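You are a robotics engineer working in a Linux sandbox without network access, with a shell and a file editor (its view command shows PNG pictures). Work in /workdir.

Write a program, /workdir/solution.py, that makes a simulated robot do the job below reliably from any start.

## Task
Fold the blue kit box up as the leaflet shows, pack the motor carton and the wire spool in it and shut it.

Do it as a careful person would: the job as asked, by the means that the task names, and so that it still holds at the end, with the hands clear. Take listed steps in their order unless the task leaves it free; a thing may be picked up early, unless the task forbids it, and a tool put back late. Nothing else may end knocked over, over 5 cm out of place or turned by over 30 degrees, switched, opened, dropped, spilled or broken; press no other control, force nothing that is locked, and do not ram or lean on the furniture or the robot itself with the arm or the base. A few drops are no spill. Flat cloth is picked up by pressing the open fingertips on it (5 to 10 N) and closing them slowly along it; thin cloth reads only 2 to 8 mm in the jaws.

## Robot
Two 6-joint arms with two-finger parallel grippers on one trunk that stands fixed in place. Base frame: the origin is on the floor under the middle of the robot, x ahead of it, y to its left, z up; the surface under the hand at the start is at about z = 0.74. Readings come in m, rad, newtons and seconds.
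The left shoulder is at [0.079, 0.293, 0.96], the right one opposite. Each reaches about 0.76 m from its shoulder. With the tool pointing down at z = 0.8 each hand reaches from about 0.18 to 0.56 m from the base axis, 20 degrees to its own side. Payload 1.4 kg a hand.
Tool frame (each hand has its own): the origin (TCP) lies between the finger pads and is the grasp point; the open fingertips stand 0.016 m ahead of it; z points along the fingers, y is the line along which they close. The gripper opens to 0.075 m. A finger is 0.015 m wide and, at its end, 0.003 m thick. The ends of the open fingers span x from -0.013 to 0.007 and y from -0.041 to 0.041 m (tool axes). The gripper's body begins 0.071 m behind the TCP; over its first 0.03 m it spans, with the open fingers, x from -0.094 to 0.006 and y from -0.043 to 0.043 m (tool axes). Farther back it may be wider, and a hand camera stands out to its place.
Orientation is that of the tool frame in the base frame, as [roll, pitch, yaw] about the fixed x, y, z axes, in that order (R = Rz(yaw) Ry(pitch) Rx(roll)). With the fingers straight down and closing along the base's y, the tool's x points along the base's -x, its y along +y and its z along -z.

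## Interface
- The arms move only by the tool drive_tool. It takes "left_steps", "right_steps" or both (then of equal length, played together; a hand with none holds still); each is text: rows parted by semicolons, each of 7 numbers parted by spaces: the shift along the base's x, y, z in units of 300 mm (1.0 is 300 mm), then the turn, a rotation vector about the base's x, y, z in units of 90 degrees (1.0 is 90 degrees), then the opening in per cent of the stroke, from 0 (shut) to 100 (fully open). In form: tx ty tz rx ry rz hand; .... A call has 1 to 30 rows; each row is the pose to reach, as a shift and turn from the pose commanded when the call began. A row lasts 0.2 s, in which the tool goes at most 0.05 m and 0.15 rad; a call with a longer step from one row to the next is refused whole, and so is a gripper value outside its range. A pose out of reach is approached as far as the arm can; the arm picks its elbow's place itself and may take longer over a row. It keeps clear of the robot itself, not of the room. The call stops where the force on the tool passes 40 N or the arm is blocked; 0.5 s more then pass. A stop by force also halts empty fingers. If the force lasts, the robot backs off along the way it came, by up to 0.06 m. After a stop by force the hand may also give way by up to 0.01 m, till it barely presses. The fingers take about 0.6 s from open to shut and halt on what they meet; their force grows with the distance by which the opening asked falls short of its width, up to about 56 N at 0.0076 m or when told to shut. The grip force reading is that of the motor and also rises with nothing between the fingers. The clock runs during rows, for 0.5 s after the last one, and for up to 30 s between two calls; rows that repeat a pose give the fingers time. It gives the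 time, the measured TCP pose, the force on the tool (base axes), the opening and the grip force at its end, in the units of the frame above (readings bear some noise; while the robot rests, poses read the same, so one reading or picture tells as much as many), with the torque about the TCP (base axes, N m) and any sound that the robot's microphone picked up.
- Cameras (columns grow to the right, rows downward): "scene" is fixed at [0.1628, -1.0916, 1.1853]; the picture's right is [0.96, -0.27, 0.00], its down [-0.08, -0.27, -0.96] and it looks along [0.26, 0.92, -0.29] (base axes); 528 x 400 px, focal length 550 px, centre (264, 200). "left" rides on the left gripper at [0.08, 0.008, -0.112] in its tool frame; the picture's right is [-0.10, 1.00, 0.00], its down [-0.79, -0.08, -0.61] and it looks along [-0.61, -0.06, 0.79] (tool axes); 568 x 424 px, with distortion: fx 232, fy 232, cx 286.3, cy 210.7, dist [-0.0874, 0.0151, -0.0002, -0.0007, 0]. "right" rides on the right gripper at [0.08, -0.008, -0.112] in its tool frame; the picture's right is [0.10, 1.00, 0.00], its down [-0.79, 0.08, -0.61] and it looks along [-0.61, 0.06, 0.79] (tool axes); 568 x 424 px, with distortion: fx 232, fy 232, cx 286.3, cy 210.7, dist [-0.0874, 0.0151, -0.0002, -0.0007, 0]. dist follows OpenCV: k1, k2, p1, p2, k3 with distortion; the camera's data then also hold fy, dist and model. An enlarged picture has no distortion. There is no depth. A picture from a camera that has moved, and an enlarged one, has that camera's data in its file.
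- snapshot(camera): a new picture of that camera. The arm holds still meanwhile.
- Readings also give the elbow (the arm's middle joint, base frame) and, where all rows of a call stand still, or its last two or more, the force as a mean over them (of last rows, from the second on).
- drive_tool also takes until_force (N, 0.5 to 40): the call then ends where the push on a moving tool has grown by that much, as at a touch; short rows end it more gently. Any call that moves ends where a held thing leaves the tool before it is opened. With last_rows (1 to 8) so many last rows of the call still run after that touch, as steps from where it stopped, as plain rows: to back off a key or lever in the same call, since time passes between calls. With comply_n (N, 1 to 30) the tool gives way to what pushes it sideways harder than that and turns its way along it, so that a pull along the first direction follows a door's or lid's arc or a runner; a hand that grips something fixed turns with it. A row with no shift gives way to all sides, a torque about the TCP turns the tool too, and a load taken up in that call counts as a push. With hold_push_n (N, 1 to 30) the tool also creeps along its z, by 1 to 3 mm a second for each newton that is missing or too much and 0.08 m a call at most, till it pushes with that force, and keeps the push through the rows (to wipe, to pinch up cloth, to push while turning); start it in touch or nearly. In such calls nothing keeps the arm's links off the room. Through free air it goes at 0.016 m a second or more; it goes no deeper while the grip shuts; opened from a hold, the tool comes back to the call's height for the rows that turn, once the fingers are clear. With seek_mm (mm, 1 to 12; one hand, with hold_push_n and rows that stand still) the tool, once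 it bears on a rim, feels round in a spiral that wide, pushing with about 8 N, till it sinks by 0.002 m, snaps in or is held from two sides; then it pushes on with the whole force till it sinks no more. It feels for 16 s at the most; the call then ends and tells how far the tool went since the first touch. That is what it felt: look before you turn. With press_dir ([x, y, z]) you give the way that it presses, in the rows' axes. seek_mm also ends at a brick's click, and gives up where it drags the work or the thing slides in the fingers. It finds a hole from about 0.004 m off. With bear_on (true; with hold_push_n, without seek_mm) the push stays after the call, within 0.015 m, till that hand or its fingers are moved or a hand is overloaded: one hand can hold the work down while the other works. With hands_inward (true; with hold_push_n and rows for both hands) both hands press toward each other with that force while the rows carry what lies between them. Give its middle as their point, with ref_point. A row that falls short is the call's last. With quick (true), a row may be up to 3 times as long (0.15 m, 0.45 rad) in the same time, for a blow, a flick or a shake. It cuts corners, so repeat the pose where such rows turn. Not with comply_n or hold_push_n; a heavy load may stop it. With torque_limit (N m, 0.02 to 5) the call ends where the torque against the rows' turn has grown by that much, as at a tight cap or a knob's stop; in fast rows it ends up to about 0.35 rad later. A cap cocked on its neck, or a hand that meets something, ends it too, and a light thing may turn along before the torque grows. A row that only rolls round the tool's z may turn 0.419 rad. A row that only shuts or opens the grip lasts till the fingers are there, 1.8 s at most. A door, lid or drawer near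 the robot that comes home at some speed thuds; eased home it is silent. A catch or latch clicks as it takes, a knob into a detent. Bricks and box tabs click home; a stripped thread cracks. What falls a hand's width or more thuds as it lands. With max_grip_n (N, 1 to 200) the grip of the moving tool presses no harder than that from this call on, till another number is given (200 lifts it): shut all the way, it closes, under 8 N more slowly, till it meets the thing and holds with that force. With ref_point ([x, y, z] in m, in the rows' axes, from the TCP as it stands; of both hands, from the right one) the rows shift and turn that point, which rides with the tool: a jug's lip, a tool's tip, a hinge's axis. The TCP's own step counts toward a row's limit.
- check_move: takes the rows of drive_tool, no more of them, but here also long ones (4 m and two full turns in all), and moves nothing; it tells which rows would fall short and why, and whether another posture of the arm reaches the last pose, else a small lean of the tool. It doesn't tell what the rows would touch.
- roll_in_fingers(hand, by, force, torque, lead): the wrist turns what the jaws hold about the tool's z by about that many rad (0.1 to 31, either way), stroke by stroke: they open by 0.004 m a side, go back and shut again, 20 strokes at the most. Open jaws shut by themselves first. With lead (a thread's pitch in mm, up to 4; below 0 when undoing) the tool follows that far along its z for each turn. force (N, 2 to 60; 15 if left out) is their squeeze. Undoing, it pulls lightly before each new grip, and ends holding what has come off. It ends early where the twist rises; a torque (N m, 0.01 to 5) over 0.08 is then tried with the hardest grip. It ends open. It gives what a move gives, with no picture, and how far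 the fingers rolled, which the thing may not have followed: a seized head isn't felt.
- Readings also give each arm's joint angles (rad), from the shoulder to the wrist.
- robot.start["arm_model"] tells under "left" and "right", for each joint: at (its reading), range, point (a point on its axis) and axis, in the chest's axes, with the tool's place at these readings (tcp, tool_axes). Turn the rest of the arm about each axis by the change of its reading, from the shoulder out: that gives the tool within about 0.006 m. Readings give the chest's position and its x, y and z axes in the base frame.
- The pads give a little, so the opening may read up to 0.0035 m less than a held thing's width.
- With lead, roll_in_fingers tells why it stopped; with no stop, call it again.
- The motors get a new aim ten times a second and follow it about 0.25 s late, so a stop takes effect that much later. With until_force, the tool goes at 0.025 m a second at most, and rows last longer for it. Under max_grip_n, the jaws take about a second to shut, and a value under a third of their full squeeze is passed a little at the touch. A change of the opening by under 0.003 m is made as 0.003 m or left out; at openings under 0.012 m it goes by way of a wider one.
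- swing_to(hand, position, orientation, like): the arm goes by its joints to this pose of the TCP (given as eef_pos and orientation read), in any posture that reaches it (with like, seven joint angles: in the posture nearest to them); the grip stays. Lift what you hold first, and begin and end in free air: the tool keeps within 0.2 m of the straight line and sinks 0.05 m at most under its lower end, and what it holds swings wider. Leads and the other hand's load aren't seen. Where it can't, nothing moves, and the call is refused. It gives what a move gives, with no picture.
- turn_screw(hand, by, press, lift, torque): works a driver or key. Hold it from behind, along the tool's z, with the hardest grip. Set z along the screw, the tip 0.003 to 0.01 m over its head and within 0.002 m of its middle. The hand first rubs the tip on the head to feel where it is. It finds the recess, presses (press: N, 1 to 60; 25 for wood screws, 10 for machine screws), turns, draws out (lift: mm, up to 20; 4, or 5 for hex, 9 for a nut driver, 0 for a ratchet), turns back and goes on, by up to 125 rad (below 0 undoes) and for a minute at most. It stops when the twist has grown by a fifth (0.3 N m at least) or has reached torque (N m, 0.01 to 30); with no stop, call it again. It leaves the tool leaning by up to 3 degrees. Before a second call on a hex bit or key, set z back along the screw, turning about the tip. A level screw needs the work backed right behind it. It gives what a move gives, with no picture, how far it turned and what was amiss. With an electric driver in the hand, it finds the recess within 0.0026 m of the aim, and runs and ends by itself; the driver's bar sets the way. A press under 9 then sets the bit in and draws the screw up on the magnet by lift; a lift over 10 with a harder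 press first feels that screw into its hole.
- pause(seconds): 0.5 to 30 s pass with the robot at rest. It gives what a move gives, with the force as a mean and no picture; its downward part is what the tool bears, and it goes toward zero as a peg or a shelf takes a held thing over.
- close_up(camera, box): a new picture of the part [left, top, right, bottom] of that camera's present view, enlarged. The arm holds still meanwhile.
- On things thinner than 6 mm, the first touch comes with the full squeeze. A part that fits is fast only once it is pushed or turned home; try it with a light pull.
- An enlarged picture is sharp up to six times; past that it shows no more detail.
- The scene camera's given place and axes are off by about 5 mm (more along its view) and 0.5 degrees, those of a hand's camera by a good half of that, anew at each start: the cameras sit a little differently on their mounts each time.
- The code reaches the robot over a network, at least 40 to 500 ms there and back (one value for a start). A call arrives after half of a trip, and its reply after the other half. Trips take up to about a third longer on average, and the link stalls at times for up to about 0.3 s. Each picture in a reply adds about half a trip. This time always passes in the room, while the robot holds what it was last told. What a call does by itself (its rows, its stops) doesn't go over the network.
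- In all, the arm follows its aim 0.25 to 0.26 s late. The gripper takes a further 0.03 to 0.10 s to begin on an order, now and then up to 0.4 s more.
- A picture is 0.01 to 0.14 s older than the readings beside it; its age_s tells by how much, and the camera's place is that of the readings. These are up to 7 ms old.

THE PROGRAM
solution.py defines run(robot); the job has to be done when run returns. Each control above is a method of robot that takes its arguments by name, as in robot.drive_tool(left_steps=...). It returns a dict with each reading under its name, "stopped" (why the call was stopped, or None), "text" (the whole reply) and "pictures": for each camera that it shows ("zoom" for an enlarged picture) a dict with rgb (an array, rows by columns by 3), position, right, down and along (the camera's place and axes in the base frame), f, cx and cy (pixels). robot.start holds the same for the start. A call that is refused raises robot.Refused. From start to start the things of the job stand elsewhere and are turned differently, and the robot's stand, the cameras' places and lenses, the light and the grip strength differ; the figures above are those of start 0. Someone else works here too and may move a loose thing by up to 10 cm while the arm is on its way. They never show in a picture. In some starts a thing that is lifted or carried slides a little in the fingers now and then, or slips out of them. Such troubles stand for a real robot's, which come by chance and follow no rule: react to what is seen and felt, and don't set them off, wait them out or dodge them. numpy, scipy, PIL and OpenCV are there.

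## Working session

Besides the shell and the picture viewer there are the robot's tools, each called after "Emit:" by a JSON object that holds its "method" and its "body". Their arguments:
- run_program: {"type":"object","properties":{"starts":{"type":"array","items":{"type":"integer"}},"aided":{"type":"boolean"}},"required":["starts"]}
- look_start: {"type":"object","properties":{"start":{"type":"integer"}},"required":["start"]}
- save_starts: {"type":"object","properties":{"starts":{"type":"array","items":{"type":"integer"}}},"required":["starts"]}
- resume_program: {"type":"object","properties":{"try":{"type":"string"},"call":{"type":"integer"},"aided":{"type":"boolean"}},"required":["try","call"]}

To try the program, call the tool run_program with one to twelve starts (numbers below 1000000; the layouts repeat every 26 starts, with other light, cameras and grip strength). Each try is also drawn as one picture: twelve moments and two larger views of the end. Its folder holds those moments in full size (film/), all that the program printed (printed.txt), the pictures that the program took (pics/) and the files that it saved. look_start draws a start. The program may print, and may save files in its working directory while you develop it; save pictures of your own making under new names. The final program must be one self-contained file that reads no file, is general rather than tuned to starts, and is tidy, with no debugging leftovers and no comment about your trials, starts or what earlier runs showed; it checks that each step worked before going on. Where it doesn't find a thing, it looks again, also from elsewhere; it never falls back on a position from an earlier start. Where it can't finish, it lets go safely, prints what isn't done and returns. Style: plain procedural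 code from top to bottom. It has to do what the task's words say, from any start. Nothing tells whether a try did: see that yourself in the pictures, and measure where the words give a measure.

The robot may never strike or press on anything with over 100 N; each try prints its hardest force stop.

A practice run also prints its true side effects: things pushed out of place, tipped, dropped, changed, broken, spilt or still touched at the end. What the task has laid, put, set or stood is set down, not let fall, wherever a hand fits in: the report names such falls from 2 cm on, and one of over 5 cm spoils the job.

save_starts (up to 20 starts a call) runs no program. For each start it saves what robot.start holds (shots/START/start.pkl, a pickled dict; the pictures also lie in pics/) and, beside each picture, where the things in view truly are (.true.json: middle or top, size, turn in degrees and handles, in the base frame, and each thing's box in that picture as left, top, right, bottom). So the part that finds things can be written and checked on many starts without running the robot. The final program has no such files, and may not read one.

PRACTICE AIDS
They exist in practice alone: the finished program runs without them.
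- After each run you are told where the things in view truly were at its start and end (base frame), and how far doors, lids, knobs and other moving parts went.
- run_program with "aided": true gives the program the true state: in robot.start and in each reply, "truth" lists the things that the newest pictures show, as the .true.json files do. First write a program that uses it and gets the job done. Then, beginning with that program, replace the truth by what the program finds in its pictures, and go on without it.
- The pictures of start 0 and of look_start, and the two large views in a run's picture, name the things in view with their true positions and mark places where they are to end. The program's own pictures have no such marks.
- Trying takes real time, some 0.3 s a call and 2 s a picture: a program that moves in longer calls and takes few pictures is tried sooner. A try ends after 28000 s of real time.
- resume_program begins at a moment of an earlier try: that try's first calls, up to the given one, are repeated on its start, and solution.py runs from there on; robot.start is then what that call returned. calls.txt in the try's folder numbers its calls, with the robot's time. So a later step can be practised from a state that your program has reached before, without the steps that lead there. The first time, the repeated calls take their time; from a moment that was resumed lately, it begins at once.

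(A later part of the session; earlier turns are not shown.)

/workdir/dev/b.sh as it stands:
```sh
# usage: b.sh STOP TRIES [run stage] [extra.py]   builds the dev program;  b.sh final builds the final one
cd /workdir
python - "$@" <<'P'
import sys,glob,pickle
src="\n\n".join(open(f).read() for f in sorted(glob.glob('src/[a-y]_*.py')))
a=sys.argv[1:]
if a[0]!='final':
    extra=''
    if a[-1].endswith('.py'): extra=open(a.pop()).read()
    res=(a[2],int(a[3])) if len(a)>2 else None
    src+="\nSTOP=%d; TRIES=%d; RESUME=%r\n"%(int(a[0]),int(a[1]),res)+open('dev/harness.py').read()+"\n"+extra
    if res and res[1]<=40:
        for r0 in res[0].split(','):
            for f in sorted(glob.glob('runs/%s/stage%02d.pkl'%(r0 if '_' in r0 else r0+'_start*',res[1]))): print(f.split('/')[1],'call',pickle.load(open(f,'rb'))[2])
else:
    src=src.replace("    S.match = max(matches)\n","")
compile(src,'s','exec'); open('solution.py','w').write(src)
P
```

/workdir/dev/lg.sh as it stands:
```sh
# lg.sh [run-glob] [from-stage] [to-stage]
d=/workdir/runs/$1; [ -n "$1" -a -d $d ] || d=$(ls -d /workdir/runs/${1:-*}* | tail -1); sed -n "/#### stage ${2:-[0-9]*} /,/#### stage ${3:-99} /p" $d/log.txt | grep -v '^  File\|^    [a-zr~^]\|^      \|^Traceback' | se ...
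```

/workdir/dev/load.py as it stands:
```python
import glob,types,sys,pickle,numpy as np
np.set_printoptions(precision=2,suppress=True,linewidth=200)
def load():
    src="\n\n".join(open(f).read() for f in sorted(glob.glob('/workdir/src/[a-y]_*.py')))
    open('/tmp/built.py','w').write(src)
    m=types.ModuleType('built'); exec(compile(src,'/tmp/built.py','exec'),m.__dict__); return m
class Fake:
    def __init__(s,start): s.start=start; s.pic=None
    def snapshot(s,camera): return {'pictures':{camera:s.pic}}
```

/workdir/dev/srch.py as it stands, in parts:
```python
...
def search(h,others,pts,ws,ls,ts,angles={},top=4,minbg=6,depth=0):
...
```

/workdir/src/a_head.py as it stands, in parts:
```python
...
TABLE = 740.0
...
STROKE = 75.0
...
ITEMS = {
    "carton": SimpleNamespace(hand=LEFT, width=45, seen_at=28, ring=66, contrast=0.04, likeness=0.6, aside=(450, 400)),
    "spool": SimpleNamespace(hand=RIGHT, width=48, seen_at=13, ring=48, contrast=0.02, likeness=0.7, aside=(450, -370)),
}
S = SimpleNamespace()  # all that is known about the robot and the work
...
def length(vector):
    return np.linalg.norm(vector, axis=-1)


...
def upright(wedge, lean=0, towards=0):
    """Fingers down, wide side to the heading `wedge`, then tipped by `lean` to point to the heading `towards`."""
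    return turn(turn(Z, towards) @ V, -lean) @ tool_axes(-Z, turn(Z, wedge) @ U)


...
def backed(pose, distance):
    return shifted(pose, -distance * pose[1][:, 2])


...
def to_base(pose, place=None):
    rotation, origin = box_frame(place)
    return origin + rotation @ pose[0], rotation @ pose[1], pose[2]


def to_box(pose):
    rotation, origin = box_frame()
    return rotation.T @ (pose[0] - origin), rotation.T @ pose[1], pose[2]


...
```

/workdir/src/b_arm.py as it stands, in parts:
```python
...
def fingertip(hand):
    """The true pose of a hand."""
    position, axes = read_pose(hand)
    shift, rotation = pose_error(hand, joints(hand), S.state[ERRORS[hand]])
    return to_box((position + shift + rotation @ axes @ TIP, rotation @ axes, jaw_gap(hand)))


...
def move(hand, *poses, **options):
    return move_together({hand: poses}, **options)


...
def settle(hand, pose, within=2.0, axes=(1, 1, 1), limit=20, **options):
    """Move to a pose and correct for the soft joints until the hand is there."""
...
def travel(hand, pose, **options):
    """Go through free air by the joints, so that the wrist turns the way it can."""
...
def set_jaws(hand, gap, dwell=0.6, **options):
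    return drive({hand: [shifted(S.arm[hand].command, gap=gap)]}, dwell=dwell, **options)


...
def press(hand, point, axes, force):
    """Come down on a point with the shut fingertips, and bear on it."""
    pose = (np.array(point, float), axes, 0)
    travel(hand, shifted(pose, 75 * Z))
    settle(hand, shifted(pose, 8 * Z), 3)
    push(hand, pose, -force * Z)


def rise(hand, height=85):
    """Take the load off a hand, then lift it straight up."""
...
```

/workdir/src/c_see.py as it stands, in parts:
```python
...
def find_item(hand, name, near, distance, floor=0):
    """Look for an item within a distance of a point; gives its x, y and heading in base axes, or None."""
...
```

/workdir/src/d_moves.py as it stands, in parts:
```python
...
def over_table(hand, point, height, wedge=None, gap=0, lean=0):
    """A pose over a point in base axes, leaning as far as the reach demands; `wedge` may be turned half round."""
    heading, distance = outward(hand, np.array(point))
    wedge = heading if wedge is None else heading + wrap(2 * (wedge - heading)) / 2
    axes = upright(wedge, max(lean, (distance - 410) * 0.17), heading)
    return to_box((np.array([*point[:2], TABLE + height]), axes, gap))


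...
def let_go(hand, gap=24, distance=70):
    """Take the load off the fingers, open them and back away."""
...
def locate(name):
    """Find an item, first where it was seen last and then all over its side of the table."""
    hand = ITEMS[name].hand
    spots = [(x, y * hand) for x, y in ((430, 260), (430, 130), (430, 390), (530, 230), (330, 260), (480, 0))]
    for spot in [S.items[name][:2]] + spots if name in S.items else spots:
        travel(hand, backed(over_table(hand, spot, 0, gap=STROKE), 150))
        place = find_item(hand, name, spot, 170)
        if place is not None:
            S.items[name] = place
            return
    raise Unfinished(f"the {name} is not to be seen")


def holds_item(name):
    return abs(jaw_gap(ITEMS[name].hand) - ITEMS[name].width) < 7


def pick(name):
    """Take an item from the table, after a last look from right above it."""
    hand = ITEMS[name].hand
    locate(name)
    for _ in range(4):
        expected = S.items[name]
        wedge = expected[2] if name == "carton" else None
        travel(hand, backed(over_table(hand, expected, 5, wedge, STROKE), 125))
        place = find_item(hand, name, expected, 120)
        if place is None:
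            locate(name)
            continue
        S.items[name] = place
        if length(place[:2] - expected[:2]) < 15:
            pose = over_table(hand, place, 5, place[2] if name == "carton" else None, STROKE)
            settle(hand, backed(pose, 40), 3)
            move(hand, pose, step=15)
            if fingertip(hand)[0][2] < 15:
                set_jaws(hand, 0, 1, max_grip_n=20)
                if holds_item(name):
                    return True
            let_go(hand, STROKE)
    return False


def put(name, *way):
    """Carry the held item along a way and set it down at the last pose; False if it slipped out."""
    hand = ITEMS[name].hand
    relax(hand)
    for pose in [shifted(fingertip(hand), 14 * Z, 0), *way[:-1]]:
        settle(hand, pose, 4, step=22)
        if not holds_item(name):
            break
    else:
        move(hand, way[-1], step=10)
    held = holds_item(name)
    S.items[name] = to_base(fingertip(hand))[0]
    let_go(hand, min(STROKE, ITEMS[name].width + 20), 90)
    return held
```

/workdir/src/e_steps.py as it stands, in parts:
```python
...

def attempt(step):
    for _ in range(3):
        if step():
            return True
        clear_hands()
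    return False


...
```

```bash
cd /workdir; sh dev/lg.sh 112_start2608 21 22 | sed 's/  */ /g' | cut -c1-110 | head -48; sh dev/lg.sh 112_start2608 1 2 | sed 's/  */ /g' | cut -c1-110 | tail -8;  grep -n "def find_item" -A48 src/c_see.py; grep -n "ITEMS" -A4 src/a_head.py
```

```text
#### stage 21 pack the carton call 490 top 89.0 time 804.4 real 583
 491 r travel -249 -60 150 > -249 -55 148 box(-2,0,0,t0) 
 492 l travel 31 103 106 > 35 107 109 box(-2,0,0,t0) 
LOOK 493 l 225/0.64 225/0.64 ok [422.2 -64.1 54.9] err [-0.6 -0.8 0. ] in 95/90 top 84/89 cpu0.3
 494 l travel 400 237 150 > 400 236 150 
ITEM 495 carton [455.6 397.2 16. ] true [459.8 398.7 15.9] z754 t0
 496 l travel 397 238 130 > 398 237 131 
ITEM 497 carton [457.6 397.2 16. ] true [459.8 398.7 15.9] z754 t0
 498 l 398 236 45 > 399 236 45 F1,0,1 g75 
 499 l 398 236 5 > 400 235 27 F-4,1,10 g75 
 500 l 400 235 27 > 401 234 31 F-2,2,-0 g75 
 501 l jaws 75 > 75.0 
 502 l 399 235 97 > 397 237 93 F0,-1,-2 g75 
 503 l travel 398 236 130 > 396 238 124 
ITEM 504 carton [485.6 437.2 16. ] true [490.8 438.7 15.9] z754 t0
 506 l travel 436 244 129 > 426 240 125 
ITEM 507 carton [487.6 441.2 16. ] true [490.8 438.7 15.9] z754 t0
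 508 l 447 240 45 > 437 227 54 F-4,-1,4 g75 
 509 l 447 240 45 > 438 230 49 b10,11,-9 F-13,-2,4 g74 
 510 l 447 240 45 > 438 231 49 b12,13,-9 F-13,-1,5 g74 
 511 l 447 240 45 > 437 231 49 b13,13,-8 F-14,1,4 g74 
 512 l 451 237 5 > 440 228 30 b14,13,-7 F-17,-0,12 g74 
 513 l 440 228 30 > 437 226 33 F5,-4,2 g75 
 514 l jaws 75 > 74.9 
 515 l 438 236 99 > 429 234 94 F-1,-1,-2 g75 
 517 l travel 439 246 129 > 423 244 120 
ITEM 518 carton [487.6 443.2 16. ] true [490.8 438.7 15.9] z754 t0
 519 l 449 241 45 > 439 227 54 F2,-4,1 g75 
 520 l 449 241 45 > 439 229 49 b9,12,-8 F-8,-3,5 g74 
 521 l 449 241 45 > 439 231 50 b11,14,-8 F-8,-5,4 g74 
 522 l 449 241 45 > 439 231 50 b12,14,-7 F-9,-3,4 g74 
 523 l 453 238 5 > 441 228 29 b13,14,-7 F-14,-1,13 g74 
 524 l 441 228 29 > 438 226 33 F1,-2,3 g75 
 525 l jaws 75 > 74.9 
 526 l 438 236 99 > 430 234 96 F-2,-0,-3 g75 
 527 l 430 234 106 > 428 234 103 F-2,2,-1 g75 
 528 l travel 245 285 150 > 249 282 150 
 529 r -245 -56 159 > -247 -54 156 F-1,1,-3 g0 
#### again 21 call 529
 530 l travel 31 103 106 > 34 107 106 
LOOK 531 l 222/0.63 224/0.64 ok [422.6 -63.8 55. ] err [-0.2 -0.5 0.1] in 95/90 top 84/89 cpu0.4
 533 l travel 438 249 149 > 424 239 151 
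ITEM 534 carton [485.6 441.2 16. ] true [490.8 438.7 15.9] z754 t0
 536 l travel 438 247 129 > 428 238 136 
ITEM 537 carton [485.6 441.2 16. ] true [490.8 438.7 15.9] z754 t0
 538 l 446 241 45 > 435 230 54 F-3,-2,3 g74 
 539 l 446 241 45 > 435 232 47 b10,10,-9 F-8,-3,4 g74 
 540 l 446 241 45 > 435 234 49 b14,12,-8 F-13,-2,4 g74 
 29 l -412 289 3 > -412 291 8 b-1,2,1 F1,-0,2 g45 box(-7,-3,-0,t0) 
 30 l -412 291 8 > -412 291 8 F1,1,1 g45 box(-7,-3,-0,t0) 
 31 l jaws 65 > 64.5 box(-7,-3,-0,t0) 
 32 l -413 291 98 > -417 287 96 F2,3,-1 g64 box(-7,-3,-0,t0) 
 33 l travel -412 291 150 > -417 288 147 box(-7,-3,-0,t0) 
ITEM 34 carton [457.6 399.2 16. ] true [458. 396. 15.] z754 t0
 35 l travel -411 133 150 > -413 133 149 box(-7,-3,-0,t0) 
#### stage 2 move the spool out of the way call 35 top -0.0 time 45.3 real 42
271:def find_item(hand, name, near, distance, floor=0):
272-    """Look for an item within a distance of a point; gives its x, y and heading in base axes, or None."""
273-    picture, item = take_picture(hand), ITEMS[name]
274-    red, green, blue = cv2.GaussianBlur(picture["rgb"].astype("f4"), (0, 0), 0.7).transpose(2, 0, 1)
275-    if name == "spool":
276-        colour = np.clip((green - np.maximum(red, blue)) / (green + 15), 0, 0.4) ** 1.5
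277-    else:
278-        colour = (green - blue) / (red + 15)
279-    span = np.arange(-distance - 48, distance + 49, 2)
280-    grid = np.stack(np.meshgrid(near[0] + span, near[1] + span, TABLE + floor + item.seen_at, indexing="ij"), -1)
281-    axes, eye = camera_pose(hand, picture, S.state[ERRORS[hand]])
282-    points = (grid[:, :, 0] - eye) @ axes
283-    pixels = project(picture, points)
284-    unseen = (sample(picture["hidden"], pixels, 1) > 0) | (length(points[..., :2]) > 1.8 * points[..., 2])
285-    plan = sample(colour, pixels)
286-    plain = unseen | (sample(picture["share"], pixels) > 0.2)
287-    plan[plain] = np.median(plan[~plain]) if (~plain).any() else 0
288-    # An item is whole in view, and stands out in its colour from all that lies around it.
289-    smooth = cv2.GaussianBlur(plan, (0, 0), 4)
290-    ring = cv2.circle(np.zeros((71, 71), "u1"), (35, 35), item.ring // 2, 1)
291-    alone = cv2.dilate(smooth, np.ones((9, 9), "u1")) - cv2.dilate(smooth, ring)
292-    covered = [cv2.filter2D(unseen.astype("f4"), -1, part / part.sum()) for part in (np.ones((29, 29)), ring)]
293-    likely = ((alone > item.contrast) & (covered[0] < 0.05) & (covered[1] < 0.25))[24:-24, 24:-24]
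294-    matches = []
295-    for heading in range(0, 1 if name == "spool" else 360, 4):
296-        score = cv2.matchTemplate(plan, item_pattern(name, heading), cv2.TM_CCOEFF_NORMED) * likely
297-        i, j = np.unravel_index(score.argmax(), score.shape)
298-        matches.append((score[i, j], *grid[i + 24, j + 24, 0, :2], heading))
299-    likeness, *place = max(matches)
300-    return np.array(place) if likeness > item.likeness else None
24:ITEMS = {
25-    "carton": SimpleNamespace(hand=LEFT, width=45, seen_at=28, ring=66, contrast=0.04, likeness=0.6, aside=(450, 400)),
26-    "spool": SimpleNamespace(hand=RIGHT, width=48, seen_at=13, ring=48, contrast=0.02, likeness=0.7, aside=(450, -370)),
27-}
28-
```

```bash
cd /workdir; python dev/lk.py 112_start2608 497 504 507 518; ls runs/112_start2608 | head -40; grep -E "^ *(49[4-9]|50[0-9]|51[0-2]) " runs/112_start2608/calls.txt | cut -c1-260
```

```text
calls.pkl
calls.txt
film
film.png
log.txt
looks.pkl
pics
printed.txt
solution.py
stage00.pkl
stage01.pkl
stage02.pkl
stage03.pkl
stage04.pkl
stage05.pkl
stage06.pkl
stage07.pkl
stage08.pkl
stage09.pkl
stage10.pkl
stage11.pkl
stage12.pkl
stage13.pkl
stage14.pkl
stage15.pkl
stage16.pkl
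stage17.pkl
stage18.pkl
stage19.pkl
stage20.pkl
stage21.pkl
494 812.0 s drive_tool
495 812.1 s snapshot
496 813.0 s drive_tool
497 813.1 s snapshot
498 814.4 s drive_tool
499 815.6 s drive_tool
500 816.4 s drive_tool
501 817.6 s drive_tool
502 818.8 s drive_tool
503 819.6 s drive_tool
504 819.7 s snapshot
505 820.6 s drive_tool
506 821.4 s swing_to
507 821.5 s snapshot
508 822.8 s drive_tool
509 823.6 s drive_tool
510 824.4 s drive_tool
511 825.2 s drive_tool
512 826.4 s drive_toolTraceback (most recent call last):
  File "/workdir/dev/lk.py", line 44, in <module>
    Image.fromarray(np.hstack(ims) if len(ims)<3 else np.vstack([np.hstack(ims[i:i+2]) for i in range(0,len(ims),2)])).save('/tmp/m.png')
                    ~~~~~~~~~^^^^^
    return _nx.concatenate(arrs, 1, dtype=dtype, casting=casting)
           ~~~~~~~~~~~~~~~^^^^^^^^^^^^^^^^^^^^^^^^^^^^^^^^^^^^^^^
ValueError: need at least one array to concatenate
```

View /tmp/m.png

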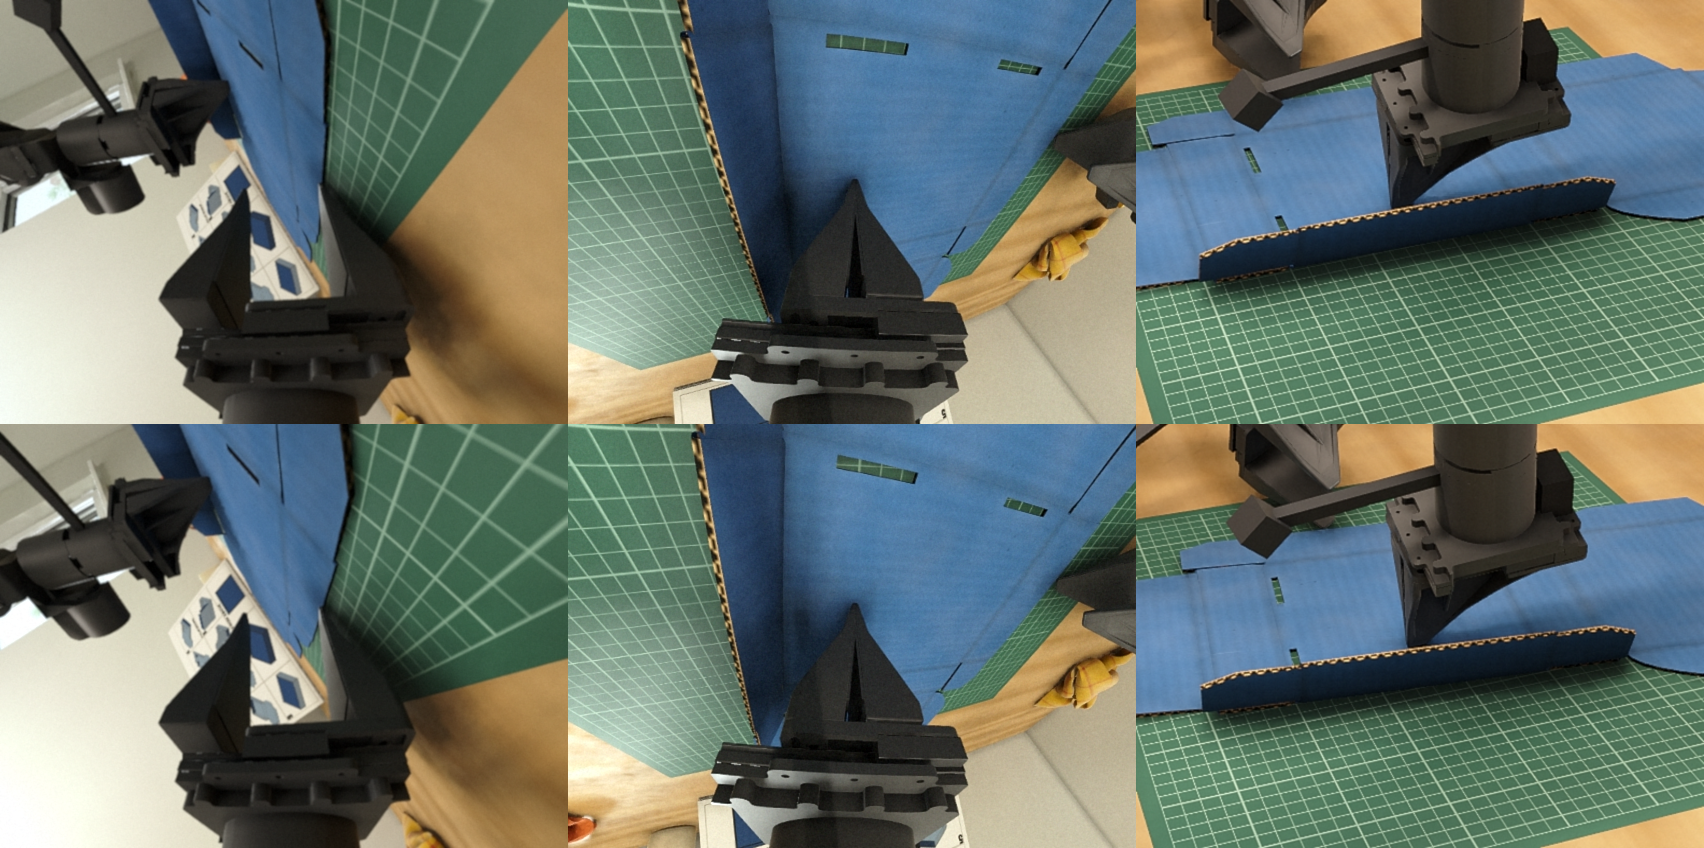

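```bash
cd /workdir; ls runs/112_start2608/pics | tail -22; ls runs/112_start2608/film; python - <<'EOF'
import pickle
c=pickle.load(open('runs/112_start2608/calls.pkl','rb'))
print(type(c),len(c))
k=c[507] if isinstance(c,list) else None
print(type(k), k.keys() if hasattr(k,'keys') else [type(x) for x in k])
EOF
```

```text
589_left.json
589_left.png
592_left.json
592_left.png
603_left.json
603_left.png
614_left.json
614_left.png
626_left.json
626_left.png
639_left.json
639_left.png
642_left.json
642_left.png
645_left.json
645_left.png
656_left.json
656_left.png
668_left.json
668_left.png
679_left.json
679_left.png
00_0s.png
01_37s.png
02_70s.png
03_106s.png
04_152s.png
05_212s.png
06_335s.png
07_462s.png
08_602s.png
09_712s.png
10_831s.png
11_947s.png
<class 'tuple'> 2Traceback (most recent call last):
  File "<stdin>", line 5, in <module>
TypeError: 'NoneType' object is not iterable
```

```bash
cd /workdir; ls runs/112_start2608/pics | grep png | tr '\n' ' ' | tail -c 400; echo; python - <<'EOF'
import pickle
from PIL import Image
import numpy as np,glob
c=pickle.load(open('runs/112_start2608/calls.pkl','rb'))
print([type(x) for x in c],[len(x) for x in c if hasattr(x,'__len__')])
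for x in c:
    if isinstance(x,list) and len(x)>500:
        for i in (505,507,508,511):
            e=x[i]
            print(i,str(e)[:900]); print()
fs=sorted(glob.glob('runs/112_start2608/pics/*_left.png'))[-16:]
print(fs[:3])
ims=[np.array(Image.open(f).convert('RGB')) for f in (fs[1],fs[3])]
f=Image.open('runs/112_start2608/film/10_831s.png').convert('RGB'); f=f.resize((int(f.width*424/f.height),424))
Image.fromarray(np.hstack(ims+[np.array(f)])).save('/tmp/m.png')
EOF
```

```text
t.png 441_right.png 446_left.png 462_left.png 466_right.png 474_left.png 484_left.png 496_left.png 508_left.png 522_left.png 524_left.png 530_right.png 544_right.png 547_left.png 549_left.png 551_left.png 558_left.png 561_left.png 573_left.png 586_left.png 589_left.png 592_left.png 603_left.png 614_left.png 626_left.png 639_left.png 642_left.png 645_left.png 656_left.png 668_left.png 679_left.png 
[<class 'int'>, <class 'bytes'>] [25451]
['runs/112_start2608/pics/551_left.png', 'runs/112_start2608/pics/558_left.png', 'runs/112_start2608/pics/561_left.png']
```

View /tmp/m.png

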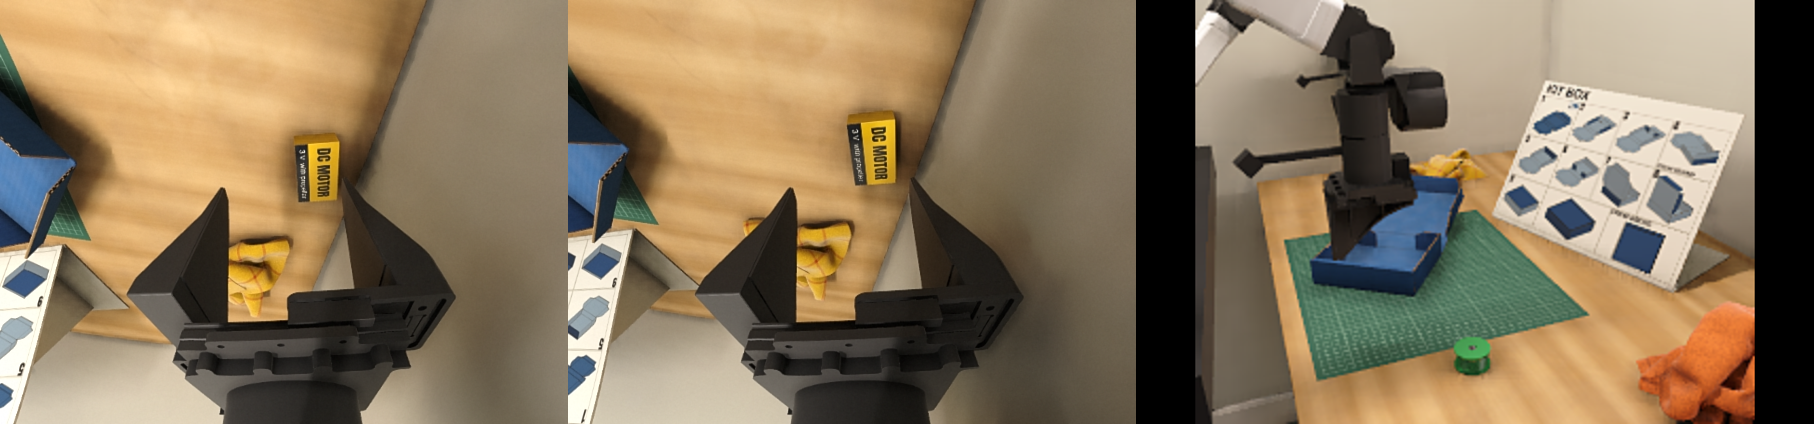

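```bash
cd /workdir; python - <<'EOF'
import json,numpy as np,cv2,glob,re
j=json.load(open('runs/112_start2608/pics/558_left.json'))
print({k:j[k] for k in j if k not in('rgb',)})
K=np.array([[j['f'],0,j['cx']],[0,j.get('fy',j['f']),j['cy']],[0,0,1]])
for px in ((425,2),(400,75),(370,150),(325,262)):
    n=cv2.undistortPoints(np.array([[px]],'f8'),K,np.array(j['dist']))[0,0]
    d=n[0]*np.array(j['right'])+n[1]*np.array(j['down'])+np.array(j['along'])
    p=np.array(j['position']); t=(0.74-p[2])/d[2]; print(px,(p+t*d).round(3))
for px in ((317,168),):
    n=cv2.undistortPoints(np.array([[px]],'f8'),K,np.array(j['dist']))[0,0]
    d=n[0]*np.array(j['right'])+n[1]*np.array(j['down'])+np.array(j['along'])
    p=np.array(j['position']); t=(0.768-p[2])/d[2]; print('carton',(p+t*d).round(3))
# disturbances
out=set()
for f in sorted(glob.glob('runs/*/log.txt')):
    last={};stage=None;moved={}
    for l in open(f):
        m=re.match(r'#### stage (\d+)',l)
        if m: stage=int(m.group(1))
        if 'jaws' in l or re.search(r' g4[3-9]',l): 
            if re.search(r'(jaws 0 > 4\d)| g4[3-9]',l): last={}
        m=re.match(r'ITEM (\d+) (\w+) .*true \[\s*([-\d.]+)\s+([-\d.]+)',l)
        if m:
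            p=np.array([float(m.group(3)),float(m.group(4))]); n=m.group(2)
            if n in last and np.linalg.norm(p-last[n])>15: out.add((f.split('/')[1].split('_')[1],stage,n,tuple(last[n].round()),tuple((p-last[n]).round())))
            last[n]=p
for o in sorted(out): print(o[0],o[1],o[2],[int(x) for x in o[3]],[int(x) for x in o[4]])
EOF
```

```text
{'position': [0.3704, 0.39, 0.9849], 'right': [-0.1104, 0.9938, -0.0158], 'down': [0.747, 0.0935, 0.6582], 'along': [0.6556, 0.0609, -0.7527], 'f': 232.0, 'cx': 286.3, 'cy': 210.7, 'fy': 232.0, 'dist': [-0.0874, 0.0151, -0.0002, -0.0007, 0], 'model': 'radial', 'age_s': 0.034}
(425, 2) [0.343 0.498 0.74 ]
(400, 75) [0.399 0.499 0.74 ]
(370, 150) [0.48  0.495 0.74 ]
(325, 262) [0.694 0.49  0.74 ]
carton [0.495 0.433 0.768]
start0 1 carton [400, 309] [-84, 1]
start1018 1 carton [482, 248] [-69, 18]
start1019 21 carton [451, 402] [72, -10]
start1020 21 carton [452, 398] [34, -72]
start1031 1 carton [502, 322] [-48, -42]
start1031 2 spool [477, -214] [8, -71]
start1032 1 carton [402, 312] [-90, 3]
start1034 22 spool [452, -371] [-31, 66]
start128 1 carton [441, 188] [96, 8]
start15 2 spool [408, -208] [-67, 1]
start15 22 spool [454, -370] [-21, -93]
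start17 2 spool [477, -214] [-59, 42]
start2 2 spool [447, -269] [57, 5]
start20 2 spool [530, -323] [-87, 46]
start2608 21 carton [460, 399] [31, 40]
start2617 21 carton [453, 400] [10, -58]
start3 2 spool [396, -321] [-59, -55]
start4 1 carton [482, 248] [-66, -9]
start5 2 spool [433, -221] [-98, -7]
start5 19 carton [452, 405] [40, -49]
start7 22 spool [455, -372] [57, 3]
start8 1 carton [490, 163] [99, 8]
```

```bash
cd /workdir; sed -n 1,30p src/a_head.py; grep -n "def upright" -A8 src/a_head.py; python - <<'EOF'
p='src/d_moves.py'
s=open(p).read()
old=s[s.index('def pick(name)'):s.index('def put(name')]
new='''def clears_wall(pose):
    """Whether the hand's body and its camera stay off the wall beside the table."""
    point, axes, _ = to_base(pose)
    return max(point[1] + axes[1] @ part for part in ((105, 0, -128), (0, 75, -110), (0, -75, -110))) < ROOM_WALL - 10


def draw_in(name):
    """Drag an item away from the wall with a slanting fingertip on its top."""
    hand, (x, y, _) = ITEMS[name].hand, S.items[name]
    top, goal = (to_box((np.array([x, y - way, TABLE + 28]), upright(15, 30, 70), 0)) for way in (6, 75))
    press(hand, top[0], top[1], 5)
    move(hand, goal, step=8)
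    rise(hand, 110)
    S.items[name][1] -= 60


def pick(name):
    """Take an item from the table, after a last look from right above it."""
    def grip():
        return over_table(hand, S.items[name], 5, S.items[name][2] if name == "carton" else None, STROKE)

    hand = ITEMS[name].hand
    locate(name)
    for _ in range(6):
        if not clears_wall(grip()):
            draw_in(name)
            locate(name)
            continue
        expected = S.items[name]
        travel(hand, backed(grip(), 125))
        place = find_item(hand, name, expected, 120)
        if place is None:
            locate(name)
            continue
        S.items[name] = place
        if length(place[:2] - expected[:2]) < 15 and clears_wall(grip()):
            settle(hand, backed(grip(), 40), 3)
            move(hand, grip(), step=15)
            if fingertip(hand)[0][2] < 15:
                set_jaws(hand, 0, 1, max_grip_n=20)
                if holds_item(name):
                    return True
            let_go(hand, STROKE)
    return False


'''
s=s.replace(old,new)
s=s.replace('''    for spot in [S.items[name][:2]] + spots if name in S.items else spots:
        travel(hand, backed(over_table(hand, spot, 0, gap=STROKE), 150))''','''    for spot in [S.items[name][:2]] + spots if name in S.items else spots:
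        travel(hand, backed(over_table(hand, (spot[0], min(spot[1], ROOM_WALL - 95)), 0, gap=STROKE), 150))''')
open(p,'w').write(s)
EOF
```

```text
"""Fold the blue kit box, pack the motor carton and the wire spool in it, and shut it.

Lengths are in millimetres and angles in degrees; joint angles are in radians.
Box axes: u points from the front wall to the lid, v to the left of that, z up from the table.
A pose is (fingertip position, tool axes, jaw gap), in box axes unless it is said to be in base axes.
Folded card springs back to about six tenths of its fold, so most creases are folded too far first.
"""
from contextlib import suppress
from types import SimpleNamespace

import cv2
import numpy as np
from scipy.spatial.transform import Rotation

LEFT, RIGHT = 1, -1
HAND = {LEFT: "left", RIGHT: "right"}
U, V, Z = np.eye(3)
TABLE = 740.0
CARD = 3.0
TIP = 16.0 * Z
STROKE = 75.0
JOINTS = [0, 1, 3, 4, 5, 6]

ITEMS = {
    "carton": SimpleNamespace(hand=LEFT, width=45, seen_at=28, ring=66, contrast=0.04, likeness=0.6, aside=(450, 400)),
    "spool": SimpleNamespace(hand=RIGHT, width=48, seen_at=13, ring=48, contrast=0.02, likeness=0.7, aside=(450, -370)),
}

S = SimpleNamespace()  # all that is known about the robot and the work

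74:def upright(wedge, lean=0, towards=0):
75-    """Fingers down, wide side to the heading `wedge`, then tipped by `lean` to point to the heading `towards`."""
76-    return turn(turn(Z, towards) @ V, -lean) @ tool_axes(-Z, turn(Z, wedge) @ U)
77-
78-
79-def shifted(pose, shift=(0, 0, 0), gap=None):
80-    return np.add(pose[0], shift), pose[1], pose[2] if gap is None else gap
81-
82-
```

```bash
cd /workdir; sed -i 's/^TABLE = 740.0$/TABLE = 740.0\nROOM_WALL = 500.0  # the y of the wall along the table'"'"'s left edge/' src/a_head.py; python - <<'EOF'
import json,glob,numpy as np,cv2
from PIL import Image
ims=[]
for d in sorted(glob.glob('runs/112_start*')):
    best=None
    for f in sorted(glob.glob(d+'/pics/*_left.json')):
        j=json.load(open(f))
        if 'position' in j and j['position'][1]>0.34 and j['along'][2]<-0.6: best=(f,j)
    f,j=best
    im=cv2.imread(f.replace('.json','.png'))
    K=np.array([[j['f'],0,j['cx']],[0,j['f'],j['cy']],[0,0,1]])
    R=np.array([j['right'],j['down'],j['along']])
    P=(np.array([[x,0.5,0.74] for x in np.arange(0.32,0.6,0.02)])-j['position'])@R.T
    px=cv2.projectPoints(P,np.zeros(3),np.zeros(3),K,np.array(j['dist']))[0][:,0]
    for p in px: cv2.circle(im,(int(p[0]),int(p[1])),2,(0,0,255),-1)
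    ims.append(im[:220,260:520])
cv2.imwrite('/tmp/m.png',np.vstack([np.hstack(ims[:6]),np.hstack(ims[6:12])]))
EOF
sh dev/b.sh 22 3 112_start2608 21
```

```text
112_start2608 call 490
```

View /tmp/m.png

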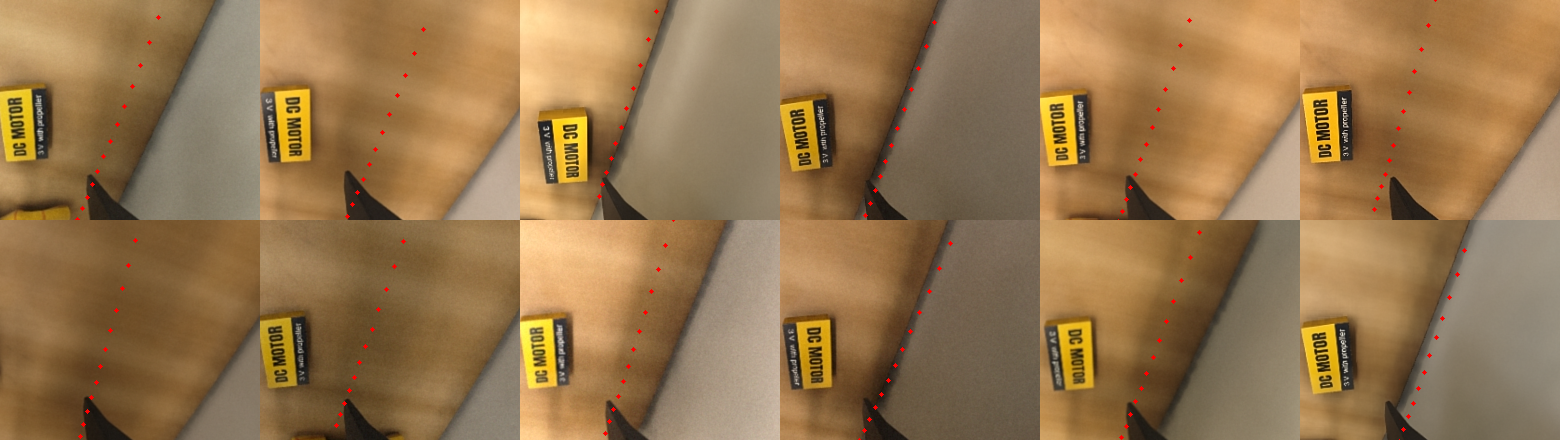

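```bash
cd /workdir; python - <<'EOF'
import json,glob,numpy as np,cv2,collections
res=collections.defaultdict(list)
for d in sorted(glob.glob('runs/*_start*'))[::-1]:
    s=int(d.split('start')[1]); 
    if len(res[s%26])>=3: continue
    best=None
    for f in sorted(glob.glob(d+'/pics/*_left.json'))[:14]:
        j=json.load(open(f))
        if 'position' in j and j['position'][1]>0.34 and j['along'][2]<-0.6: best=(f,j)
    if not best: continue
    f,j=best
    im=cv2.GaussianBlur(cv2.imread(f.replace('.json','.png')).astype('f4'),(0,0),1)
    K=np.array([[j['f'],0,j['cx']],[0,j['f'],j['cy']],[0,0,1]])
    R=np.array([j['right'],j['down'],j['along']])
    ys=np.arange(0.44,0.70,0.002); sat=[]
    for y in ys:
        P=(np.array([[x,y,0.74] for x in np.arange(0.38,0.44,0.01)])-j['position'])@R.T
        px=cv2.projectPoints(P,np.zeros(3),np.zeros(3),K,np.array(j['dist']))[0][:,0].round().astype(int)
        px=px[(px[:,0]<568)&(px[:,1]>=0)&(px[:,1]<424)]
        c=im[px[:,1],px[:,0]] if len(px) else np.array([[1,1,1.]])
        sat.append(np.median((c[:,2]-c[:,0])/(c[:,2]+1)))
    sat=np.array(sat); g=sat[:-4]-sat[4:]
    res[s%26].append(int(1000*ys[g.argmax()+2]))
for k in sorted(res): print(k,res[k],end=' | ')
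EOF
```

```text
0 [644, 646, 656] | 1 [534, 532, 534] | 2 [600, 606, 606] | 3 [544, 544, 538] | 4 [658, 654, 654] | 5 [654, 664, 664] | 6 [642, 642, 642] | 7 [652, 652, 650] | 8 [496, 500, 500] | 9 [650, 644, 648] | 10 [490, 492, 490] | 11 [652, 646, 646] | 12 [644, 642, 644] | 13 [540, 534, 536] | 14 [636, 630, 630] | 15 [674, 664, 664] | 16 [620, 620, 622] | 17 [664, 662, 660] | 18 [658, 658, 658] | 19 [492, 492, 492] | 20 [546, 550, 546] | 21 [492, 488, 490] | 22 [488, 490] | 23 [546, 544, 546] | 24 [548, 552] | 25 [486, 482, 484] | 
```

```bash
cd /workdir; python - <<'EOF'
p='src/a_head.py'
s=open(p).read()
s=s.replace("ROOM_WALL = 500.0  # the y of the wall along the table's left edge","LEFT_LIMIT = 478.0  # beyond this y, the room's wall may stand")
s=s.replace("aside=(450, 400)","aside=(450, 387)")
open(p,'w').write(s)
p='src/d_moves.py'
s=open(p).read()
s=s.replace("< ROOM_WALL - 10","< LEFT_LIMIT").replace("ROOM_WALL - 95","LEFT_LIMIT - 85")
old=s[s.index('def draw_in'):s.index('def pick(name)')]
new='''def draw_in(name):
    """Drag an item away from the wall with a slanting fingertip on its top."""
    hand, place = ITEMS[name].hand, S.items[name]
    top, goal = (to_box((np.array([place[0], y, TABLE + 28]), upright(15, 30, 70), 0))
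                 for y in (place[1] - 6, LEFT_LIMIT - 130))
    press(hand, top[0], top[1], 5)
    move(hand, goal, step=8)
    rise(hand, 110)
    place[1] = LEFT_LIMIT - 110


'''
s=s.replace(old,new)
open(p,'w').write(s)
EOF
grep -n -i -B4 -A3 "stop" runs/112_start2610/log.txt | sed 's/  */ /g' | cut -c1-130 | head -14; sh dev/lg.sh 112_start2618 13 14 | grep -E "again|LOOK|click" | cut -c1-140 | head -14; sh dev/b.sh 22 3 112_start2608 21
```

```text
292- 264 r -174 10 26 > -175 11 24 F0,1,1 g45 box(-0,-0,1,t0) 
293- 265 r -131 10 25 > -135 8 25 F-3,1,2 g45 box(-0,-0,1,t0) 
294- 266 r -131 10 25 > -134 8 24 b4,2,0 F-4,2,2 g45 box(-0,-0,1,t0) 
295- 267 r -131 10 25 > -133 8 24 b7,4,0 F-7,2,5 g45 box(-0,-0,1,t0) 
296: ! 268 stopped in row 1 (right hand): the force on the tool passed its limit at 40 N (the readings are from after the stop); t
297- 269 r -131 10 25 > -130 9 24 b9,5,0 F0,-0,-0 g45 box(-0,-0,1,t0) CUT 
298- 270 r -138 10 9 > -134 8 16 F0,1,3 g2 box(-1,-1,1,t0) top=9 in=10 
299- 271 r -50 10 64 > -69 14 61 F-4,-1,-1 g2 box(-2,2,-1,t0) feR=102 feL=100 fr=92 top=11 
--
327- 300 r -61 -39 25 > -60 -39 32 b2,1,-1 F-5,2,5 g37 box(-0,0,0,t0) top=7 in=100 
328- 301 r -61 -39 25 > -60 -38 30 b2,1,-5 F-5,1,5 g37 box(-0,0,0,t0) feR=94 feL=96 in=104 
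329- 302 r -63 -39 22 > -60 -39 26 b2,1,-5 F-5,2,5 g36 box(-0,0,0,t0) feR=92 feL=92 in=112 
330- 303 r -63 -39 22 > -60 -39 25 b2,1,-9 F-5,-0,9 g33 box(-0,0,0,t0) in=115 
331: ! 304 stopped in row 1 (right hand): the held thing left the tool; the commanded pose is now the measured one
LOOK 286 l 423/0.85 ok [407.7 -15.8 88.2] err [-0.5 -0.4 0.2] feL 95/91 fr 34/37 beR -11/-7 cpu0.2
LOOK 291 r 355/0.85 ok [407.9 -14.2 88.1] err [-0.2 1.2 0.2] feR 86/91 beR -10/-7 cpu0.2
LOOK 318 l 190/0.82 ok [409. -12. 87.8] err [ 4.8 1.4 -0.2] cpu0.1
LOOK 346 l 179/0.82 ok [407.5 -8.6 88.8] err [4.3 0.8 0.8] top 57/69 in 121/111 cpu0.1
LOOK 375 l 176/0.81 ok [407.9 -4.9 88.4] err [3.8 0.5 0.5] top 57/70 in 121/110 cpu0.1
#### again 13 call 407
LOOK 409 l 393/0.86 ok [404.8 13. 89.2] err [-0.3 0.4 0.2] feL 89/84 cpu0.2
LOOK 423 l 443/0.87 ok [408.4 -19.6 87.9] err [-0.7 -0.3 0.9] feL 102/84 cpu0.2
LOOK 428 r 298/0.75 ok [408.7 -19.4 88. ] err [-0.4 -0. 1.1] feL 101/84 cpu0.1
LOOK 451 l 189/0.82 ok [413.1 -20.5 88.2] err [6. 0.9 0.2] cpu0.1
 ! 463 heard: click, click
112_start2608 call 490
```

Emit:
{"method": "resume_program", "body": {"try": "112_start2608", "call": 490, "aided": true}}

```text
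start 2608: the program ran to its end; ended at 860 s after 42 calls; force stops 0; side effects: none; picture: runs/113_start2608/film.png
truly, at the start (base frame, m): blue kit box middle [0.482, -0.099, 0.741], turned -141.0 degrees; motor carton middle [0.49, 0.163, 0.754], turned 26.0 degrees; blue kit box inside top [0.483, -0.101, 0.743], turned -141.0 degrees; wire spool middle [0.468, -0.373, 0.753], turned -86.0 degrees
truly, at the end (base frame, m): blue kit box middle [0.421, -0.066, 0.741], turned -36.0 degrees; motor carton middle [0.398, -0.04, 0.757], turned -36.0 degrees; blue kit box inside top [0.422, -0.064, 0.743], turned -36.0 degrees; wire spool middle [0.468, -0.373, 0.753], turned -86.0 degrees; blue kit box wall top middle [0.378, -0.125, 0.785], turned to 89.0 degrees (shut 90.0, open 0.0); blue kit box front wall middle [0.376, -0.128, 0.763], turned to 89.3 degrees (shut 90.0, open 0.0); blue kit box inner wall middle [0.38, -0.122, 0.763], turned to 90.1 degrees (shut 90.0, open 0.0); blue kit box left lid wing middle [0.463, 0.134, 0.786], turned to 87.8 degrees (shut 90.0, open 0.0); blue kit box right side middle [0.491, -0.116, 0.763], turned to 89.7 degrees (shut 90.0, open 0.0); blue kit box lid flap middle [0.572, 0.144, 0.805], turned to 69.2 degrees (shut 90.0, open 0.0); blue kit box left back ear middle [0.412, 0.028, 0.763], turned to 94.4 degrees (shut 90.0, open 0.0); blue kit box left side middle [0.351, -0.015, 0.763], turned to 90.2 degrees (shut 90.0, open 0.0); blue kit box lid middle [0.531, 0.087, 0.77], turned to 1.5 degrees (shut 90.0, open 0.0); blue kit box right back ear middle [0.516, -0.041, 0.763], turned to 84.4 degrees (shut 90.0, open 0.0); blue kit box back wall middle [0.478, 0.014, 0.746], turned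 to 13.2 degrees (shut 90.0, open 0.0); blue kit box right lid wing middle [0.597, 0.037, 0.786], turned to 88.0 degrees (shut 90.0, open 0.0)
truly, parts that move: blue kit box inner wall turns from 90 (shut) to 0 (open) degrees: 0 at the start, 0 to 124.6 on the way, 90.1 at the end; blue kit box left front ear turns from 90 (shut) to 0 (open) degrees: -0 at the start, -15.9 to 156.6 on the way, 89.5 at the end; blue kit box wall top turns from 90 (shut) to 0 (open) degrees: -0 at the start, -0 to 94.6 on the way, 89 at the end; blue kit box front wall turns from 90 (shut) to 0 (open) degrees: -0 at the start, -0 to 91.9 on the way, 89.3 at the end; blue kit box right front ear turns from 90 (shut) to 0 (open) degrees: -0 at the start, -24.5 to 157.4 on the way, 89.5 at the end; blue kit box left side turns from 90 (shut) to 0 (open) degrees: 0 at the start, -0.1 to 141.8 on the way, 90.2 at the end; blue kit box right back ear turns from 90 (shut) to 0 (open) degrees: 0 at the start, -24.4 to 145.5 on the way, 84.4 at the end; blue kit box right side turns from 90 (shut) to 0 (open) degrees: 0 at the start, -0.1 to 145 on the way, 89.7 at the end
end 22 calls 532 retries []
```

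```bash
cd /workdir; sed 's/  */ /g' runs/113_start2608/log.txt | cut -c1-110 | sed -n 4,34p;  grep "^ *! 268" runs/112_start2610/log.txt | cut -c1-400; sh dev/lg.sh 112_start2610 12 13 | sed 's/  */ /g' | cut -c1-110 | sed -n 8,22p
```

```text
LOOK 493 l 225/0.63 228/0.64 ok [422.3 -63.8 54.9] err [-0.4 -0.5 0. ] top 84/89 in 95/90 cpu0.3
 494 l travel 394 234 150 > 394 234 150 box(1,-0,-0,t0) 
ITEM 495 carton [453.6 397.2 16. ] true [459.8 398.7 15.9] z754 t0
 496 l travel 395 239 130 > 396 238 131 box(1,-0,-0,t0) 
ITEM 497 carton [457.6 399.2 16. ] true [459.8 398.7 15.9] z754 t0
 498 l 399 237 45 > 399 234 45 F-2,2,1 g75 box(1,-0,-0,t0) 
 499 l 399 237 45 > 398 238 43 b0,3,0 F1,-2,-0 g75 box(1,-0,-0,t0) 
 500 l 399 237 5 > 401 236 27 b0,3,0 F-2,1,13 g75 box(1,-0,-0,t0) 
 501 l 401 236 27 > 401 236 29 F-2,1,4 g75 box(1,-0,-0,t0) 
 502 l jaws 75 > 75.0 box(1,-0,-0,t0) 
 503 l 400 236 97 > 398 238 91 F1,1,-2 g75 box(1,-0,-0,t0) 
 504 l travel 399 237 130 > 399 237 124 box(1,-0,-0,t0) 
ITEM 505 carton [487.6 437.2 16. ] true [490.8 438.7 15.9] z754 t0
 506 l travel 443 231 103 > 443 231 101 box(1,-0,-0,t0) 
 507 l 443 231 36 > 442 229 37 F1,-0,0 g0 box(1,-0,-0,t0) 
 508 l 443 231 28 > 439 230 30 F-1,0,7 g0 box(1,-0,-0,t0) 
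 509 l 375 183 28 > 380 194 30 F1,3,6 g0 box(1,-0,-0,t0) 
 510 l 380 194 110 > 380 197 107 F0,0,-1 g0 box(1,-0,-0,t0) 
 511 l travel 384 202 150 > 381 201 150 box(1,-0,-0,t0) 
ITEM 512 carton [483.6 372. 16. ] true [485.8 370.7 15.9] z754 t0
 513 l travel 387 205 130 > 386 206 134 box(1,-0,-0,t0) 
ITEM 514 carton [483.6 372. 16. ] true [485.8 370.7 15.9] z754 t0
 515 l 390 202 45 > 391 201 47 F0,-0,0 g75 box(1,-0,-0,t0) 
 516 l 392 200 5 > 393 199 7 F-0,0,1 g75 box(1,-0,-0,t0) 
 517 l jaws 0 > 44.0 box(1,-0,-0,t0) 
 518 l 391 200 19 > 389 202 12 F0,-1,-2 g44 box(1,-0,-0,t0) 
 519 l 391 200 19 > 391 199 19 b2,-2,6 F-1,1,-1 g44 box(1,-0,-0,t0) 
 520 l -0 150 19 > 1 146 26 b2,-2,6 F0,-3,-1 g44 box(1,-0,-0,t0) 
 521 l -0 150 19 > 1 149 22 b1,1,-0 F-1,-1,1 g44 box(1,-0,-0,t0) 
 522 l -0 150 80 > 1 153 79 b1,1,-0 F1,1,-1 g44 box(1,-0,-0,t0) 
 523 l 10 35 80 > 7 36 80 b1,1,-0 F-0,-6,0 g44 box(1,-0,-0,t0) 
   ! 268 stopped in row 1 (right hand): the force on the tool passed its limit at 40 N (the readings are from after the stop); the commanded pose is now the measured one
LOOK 260 r 342/0.82 ok [411.2 -18.5 87. ] err [-0.1 0.1 -0.6] beR -9/-5 cpu0.2
 261 r travel -193 10 80 > -192 8 80 
 262 r -180 10 40 > -181 9 42 F0,1,2 g45 
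 263 r -174 10 20 > -175 9 24 F-2,1,4 g45 
 264 r -174 10 26 > -175 11 24 F0,1,1 g45 
 265 r -131 10 25 > -135 8 25 F-3,1,2 g45 
 266 r -131 10 25 > -134 8 24 b4,2,0 F-4,2,2 g45 
 267 r -131 10 25 > -133 8 24 b7,4,0 F-7,2,5 g45 
 ! 268 stopped in row 1 (right hand): the force on the tool passed its limit at 40 N (the readings are from af
 269 r -131 10 25 > -130 9 24 b9,5,0 F0,-0,-0 g45 CUT 
 270 r -138 10 9 > -134 8 16 F0,1,3 g2 top=9 in=10 
 271 r -50 10 64 > -69 14 61 F-4,-1,-1 g2 box(-2,2,-1,t0) feR=102 feL=100 fr=92 top=11 
 272 r -123 10 25 > -122 15 27 F-3,3,4 g2 box(-2,1,-1,t0) feR=91 feL=91 fr=18 in=70 
 273 l 58 2 85 > 62 5 80 F1,-1,-1 g0 box(-0,2,1,t0) 
 275 l travel 314 98 150 > 313 99 147 box(-0,2,1,t0) 
```

```bash
cd /workdir; python - <<'EOF'
p='src/e_steps.py'
s=open(p).read()
s=s.replace('''def attempt(step):
    for _ in range(3):''','''def attempt(step):
    for _ in range(4):''')
open(p,'w').write(s)
EOF
sh dev/b.sh final; cp solution.py dev/final_v3.py; rm -rf dev/src_v3; cp -r src dev/src_v3; awk 'length>120' solution.py | wc -l; wc -l solution.py; grep -n -i -E "truth|pickle|open\(|debug|start [0-9]" solution.py; python -m pyflakes solution.py 2>&1 | head -5
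cat > dev/verdict.py <<'EOF'
import sys,glob
for d in sorted(glob.glob('/workdir/runs/%s_*'%sys.argv[1])):
    print(d.split('/')[-1], open(d+'/printed.txt').read().strip()[:150])
EOF
```

```text
0
1657 solution.py
1554:def spring_lid_open():
1593:        spring_lid_open()
python3.13: No module named pyflakes
```

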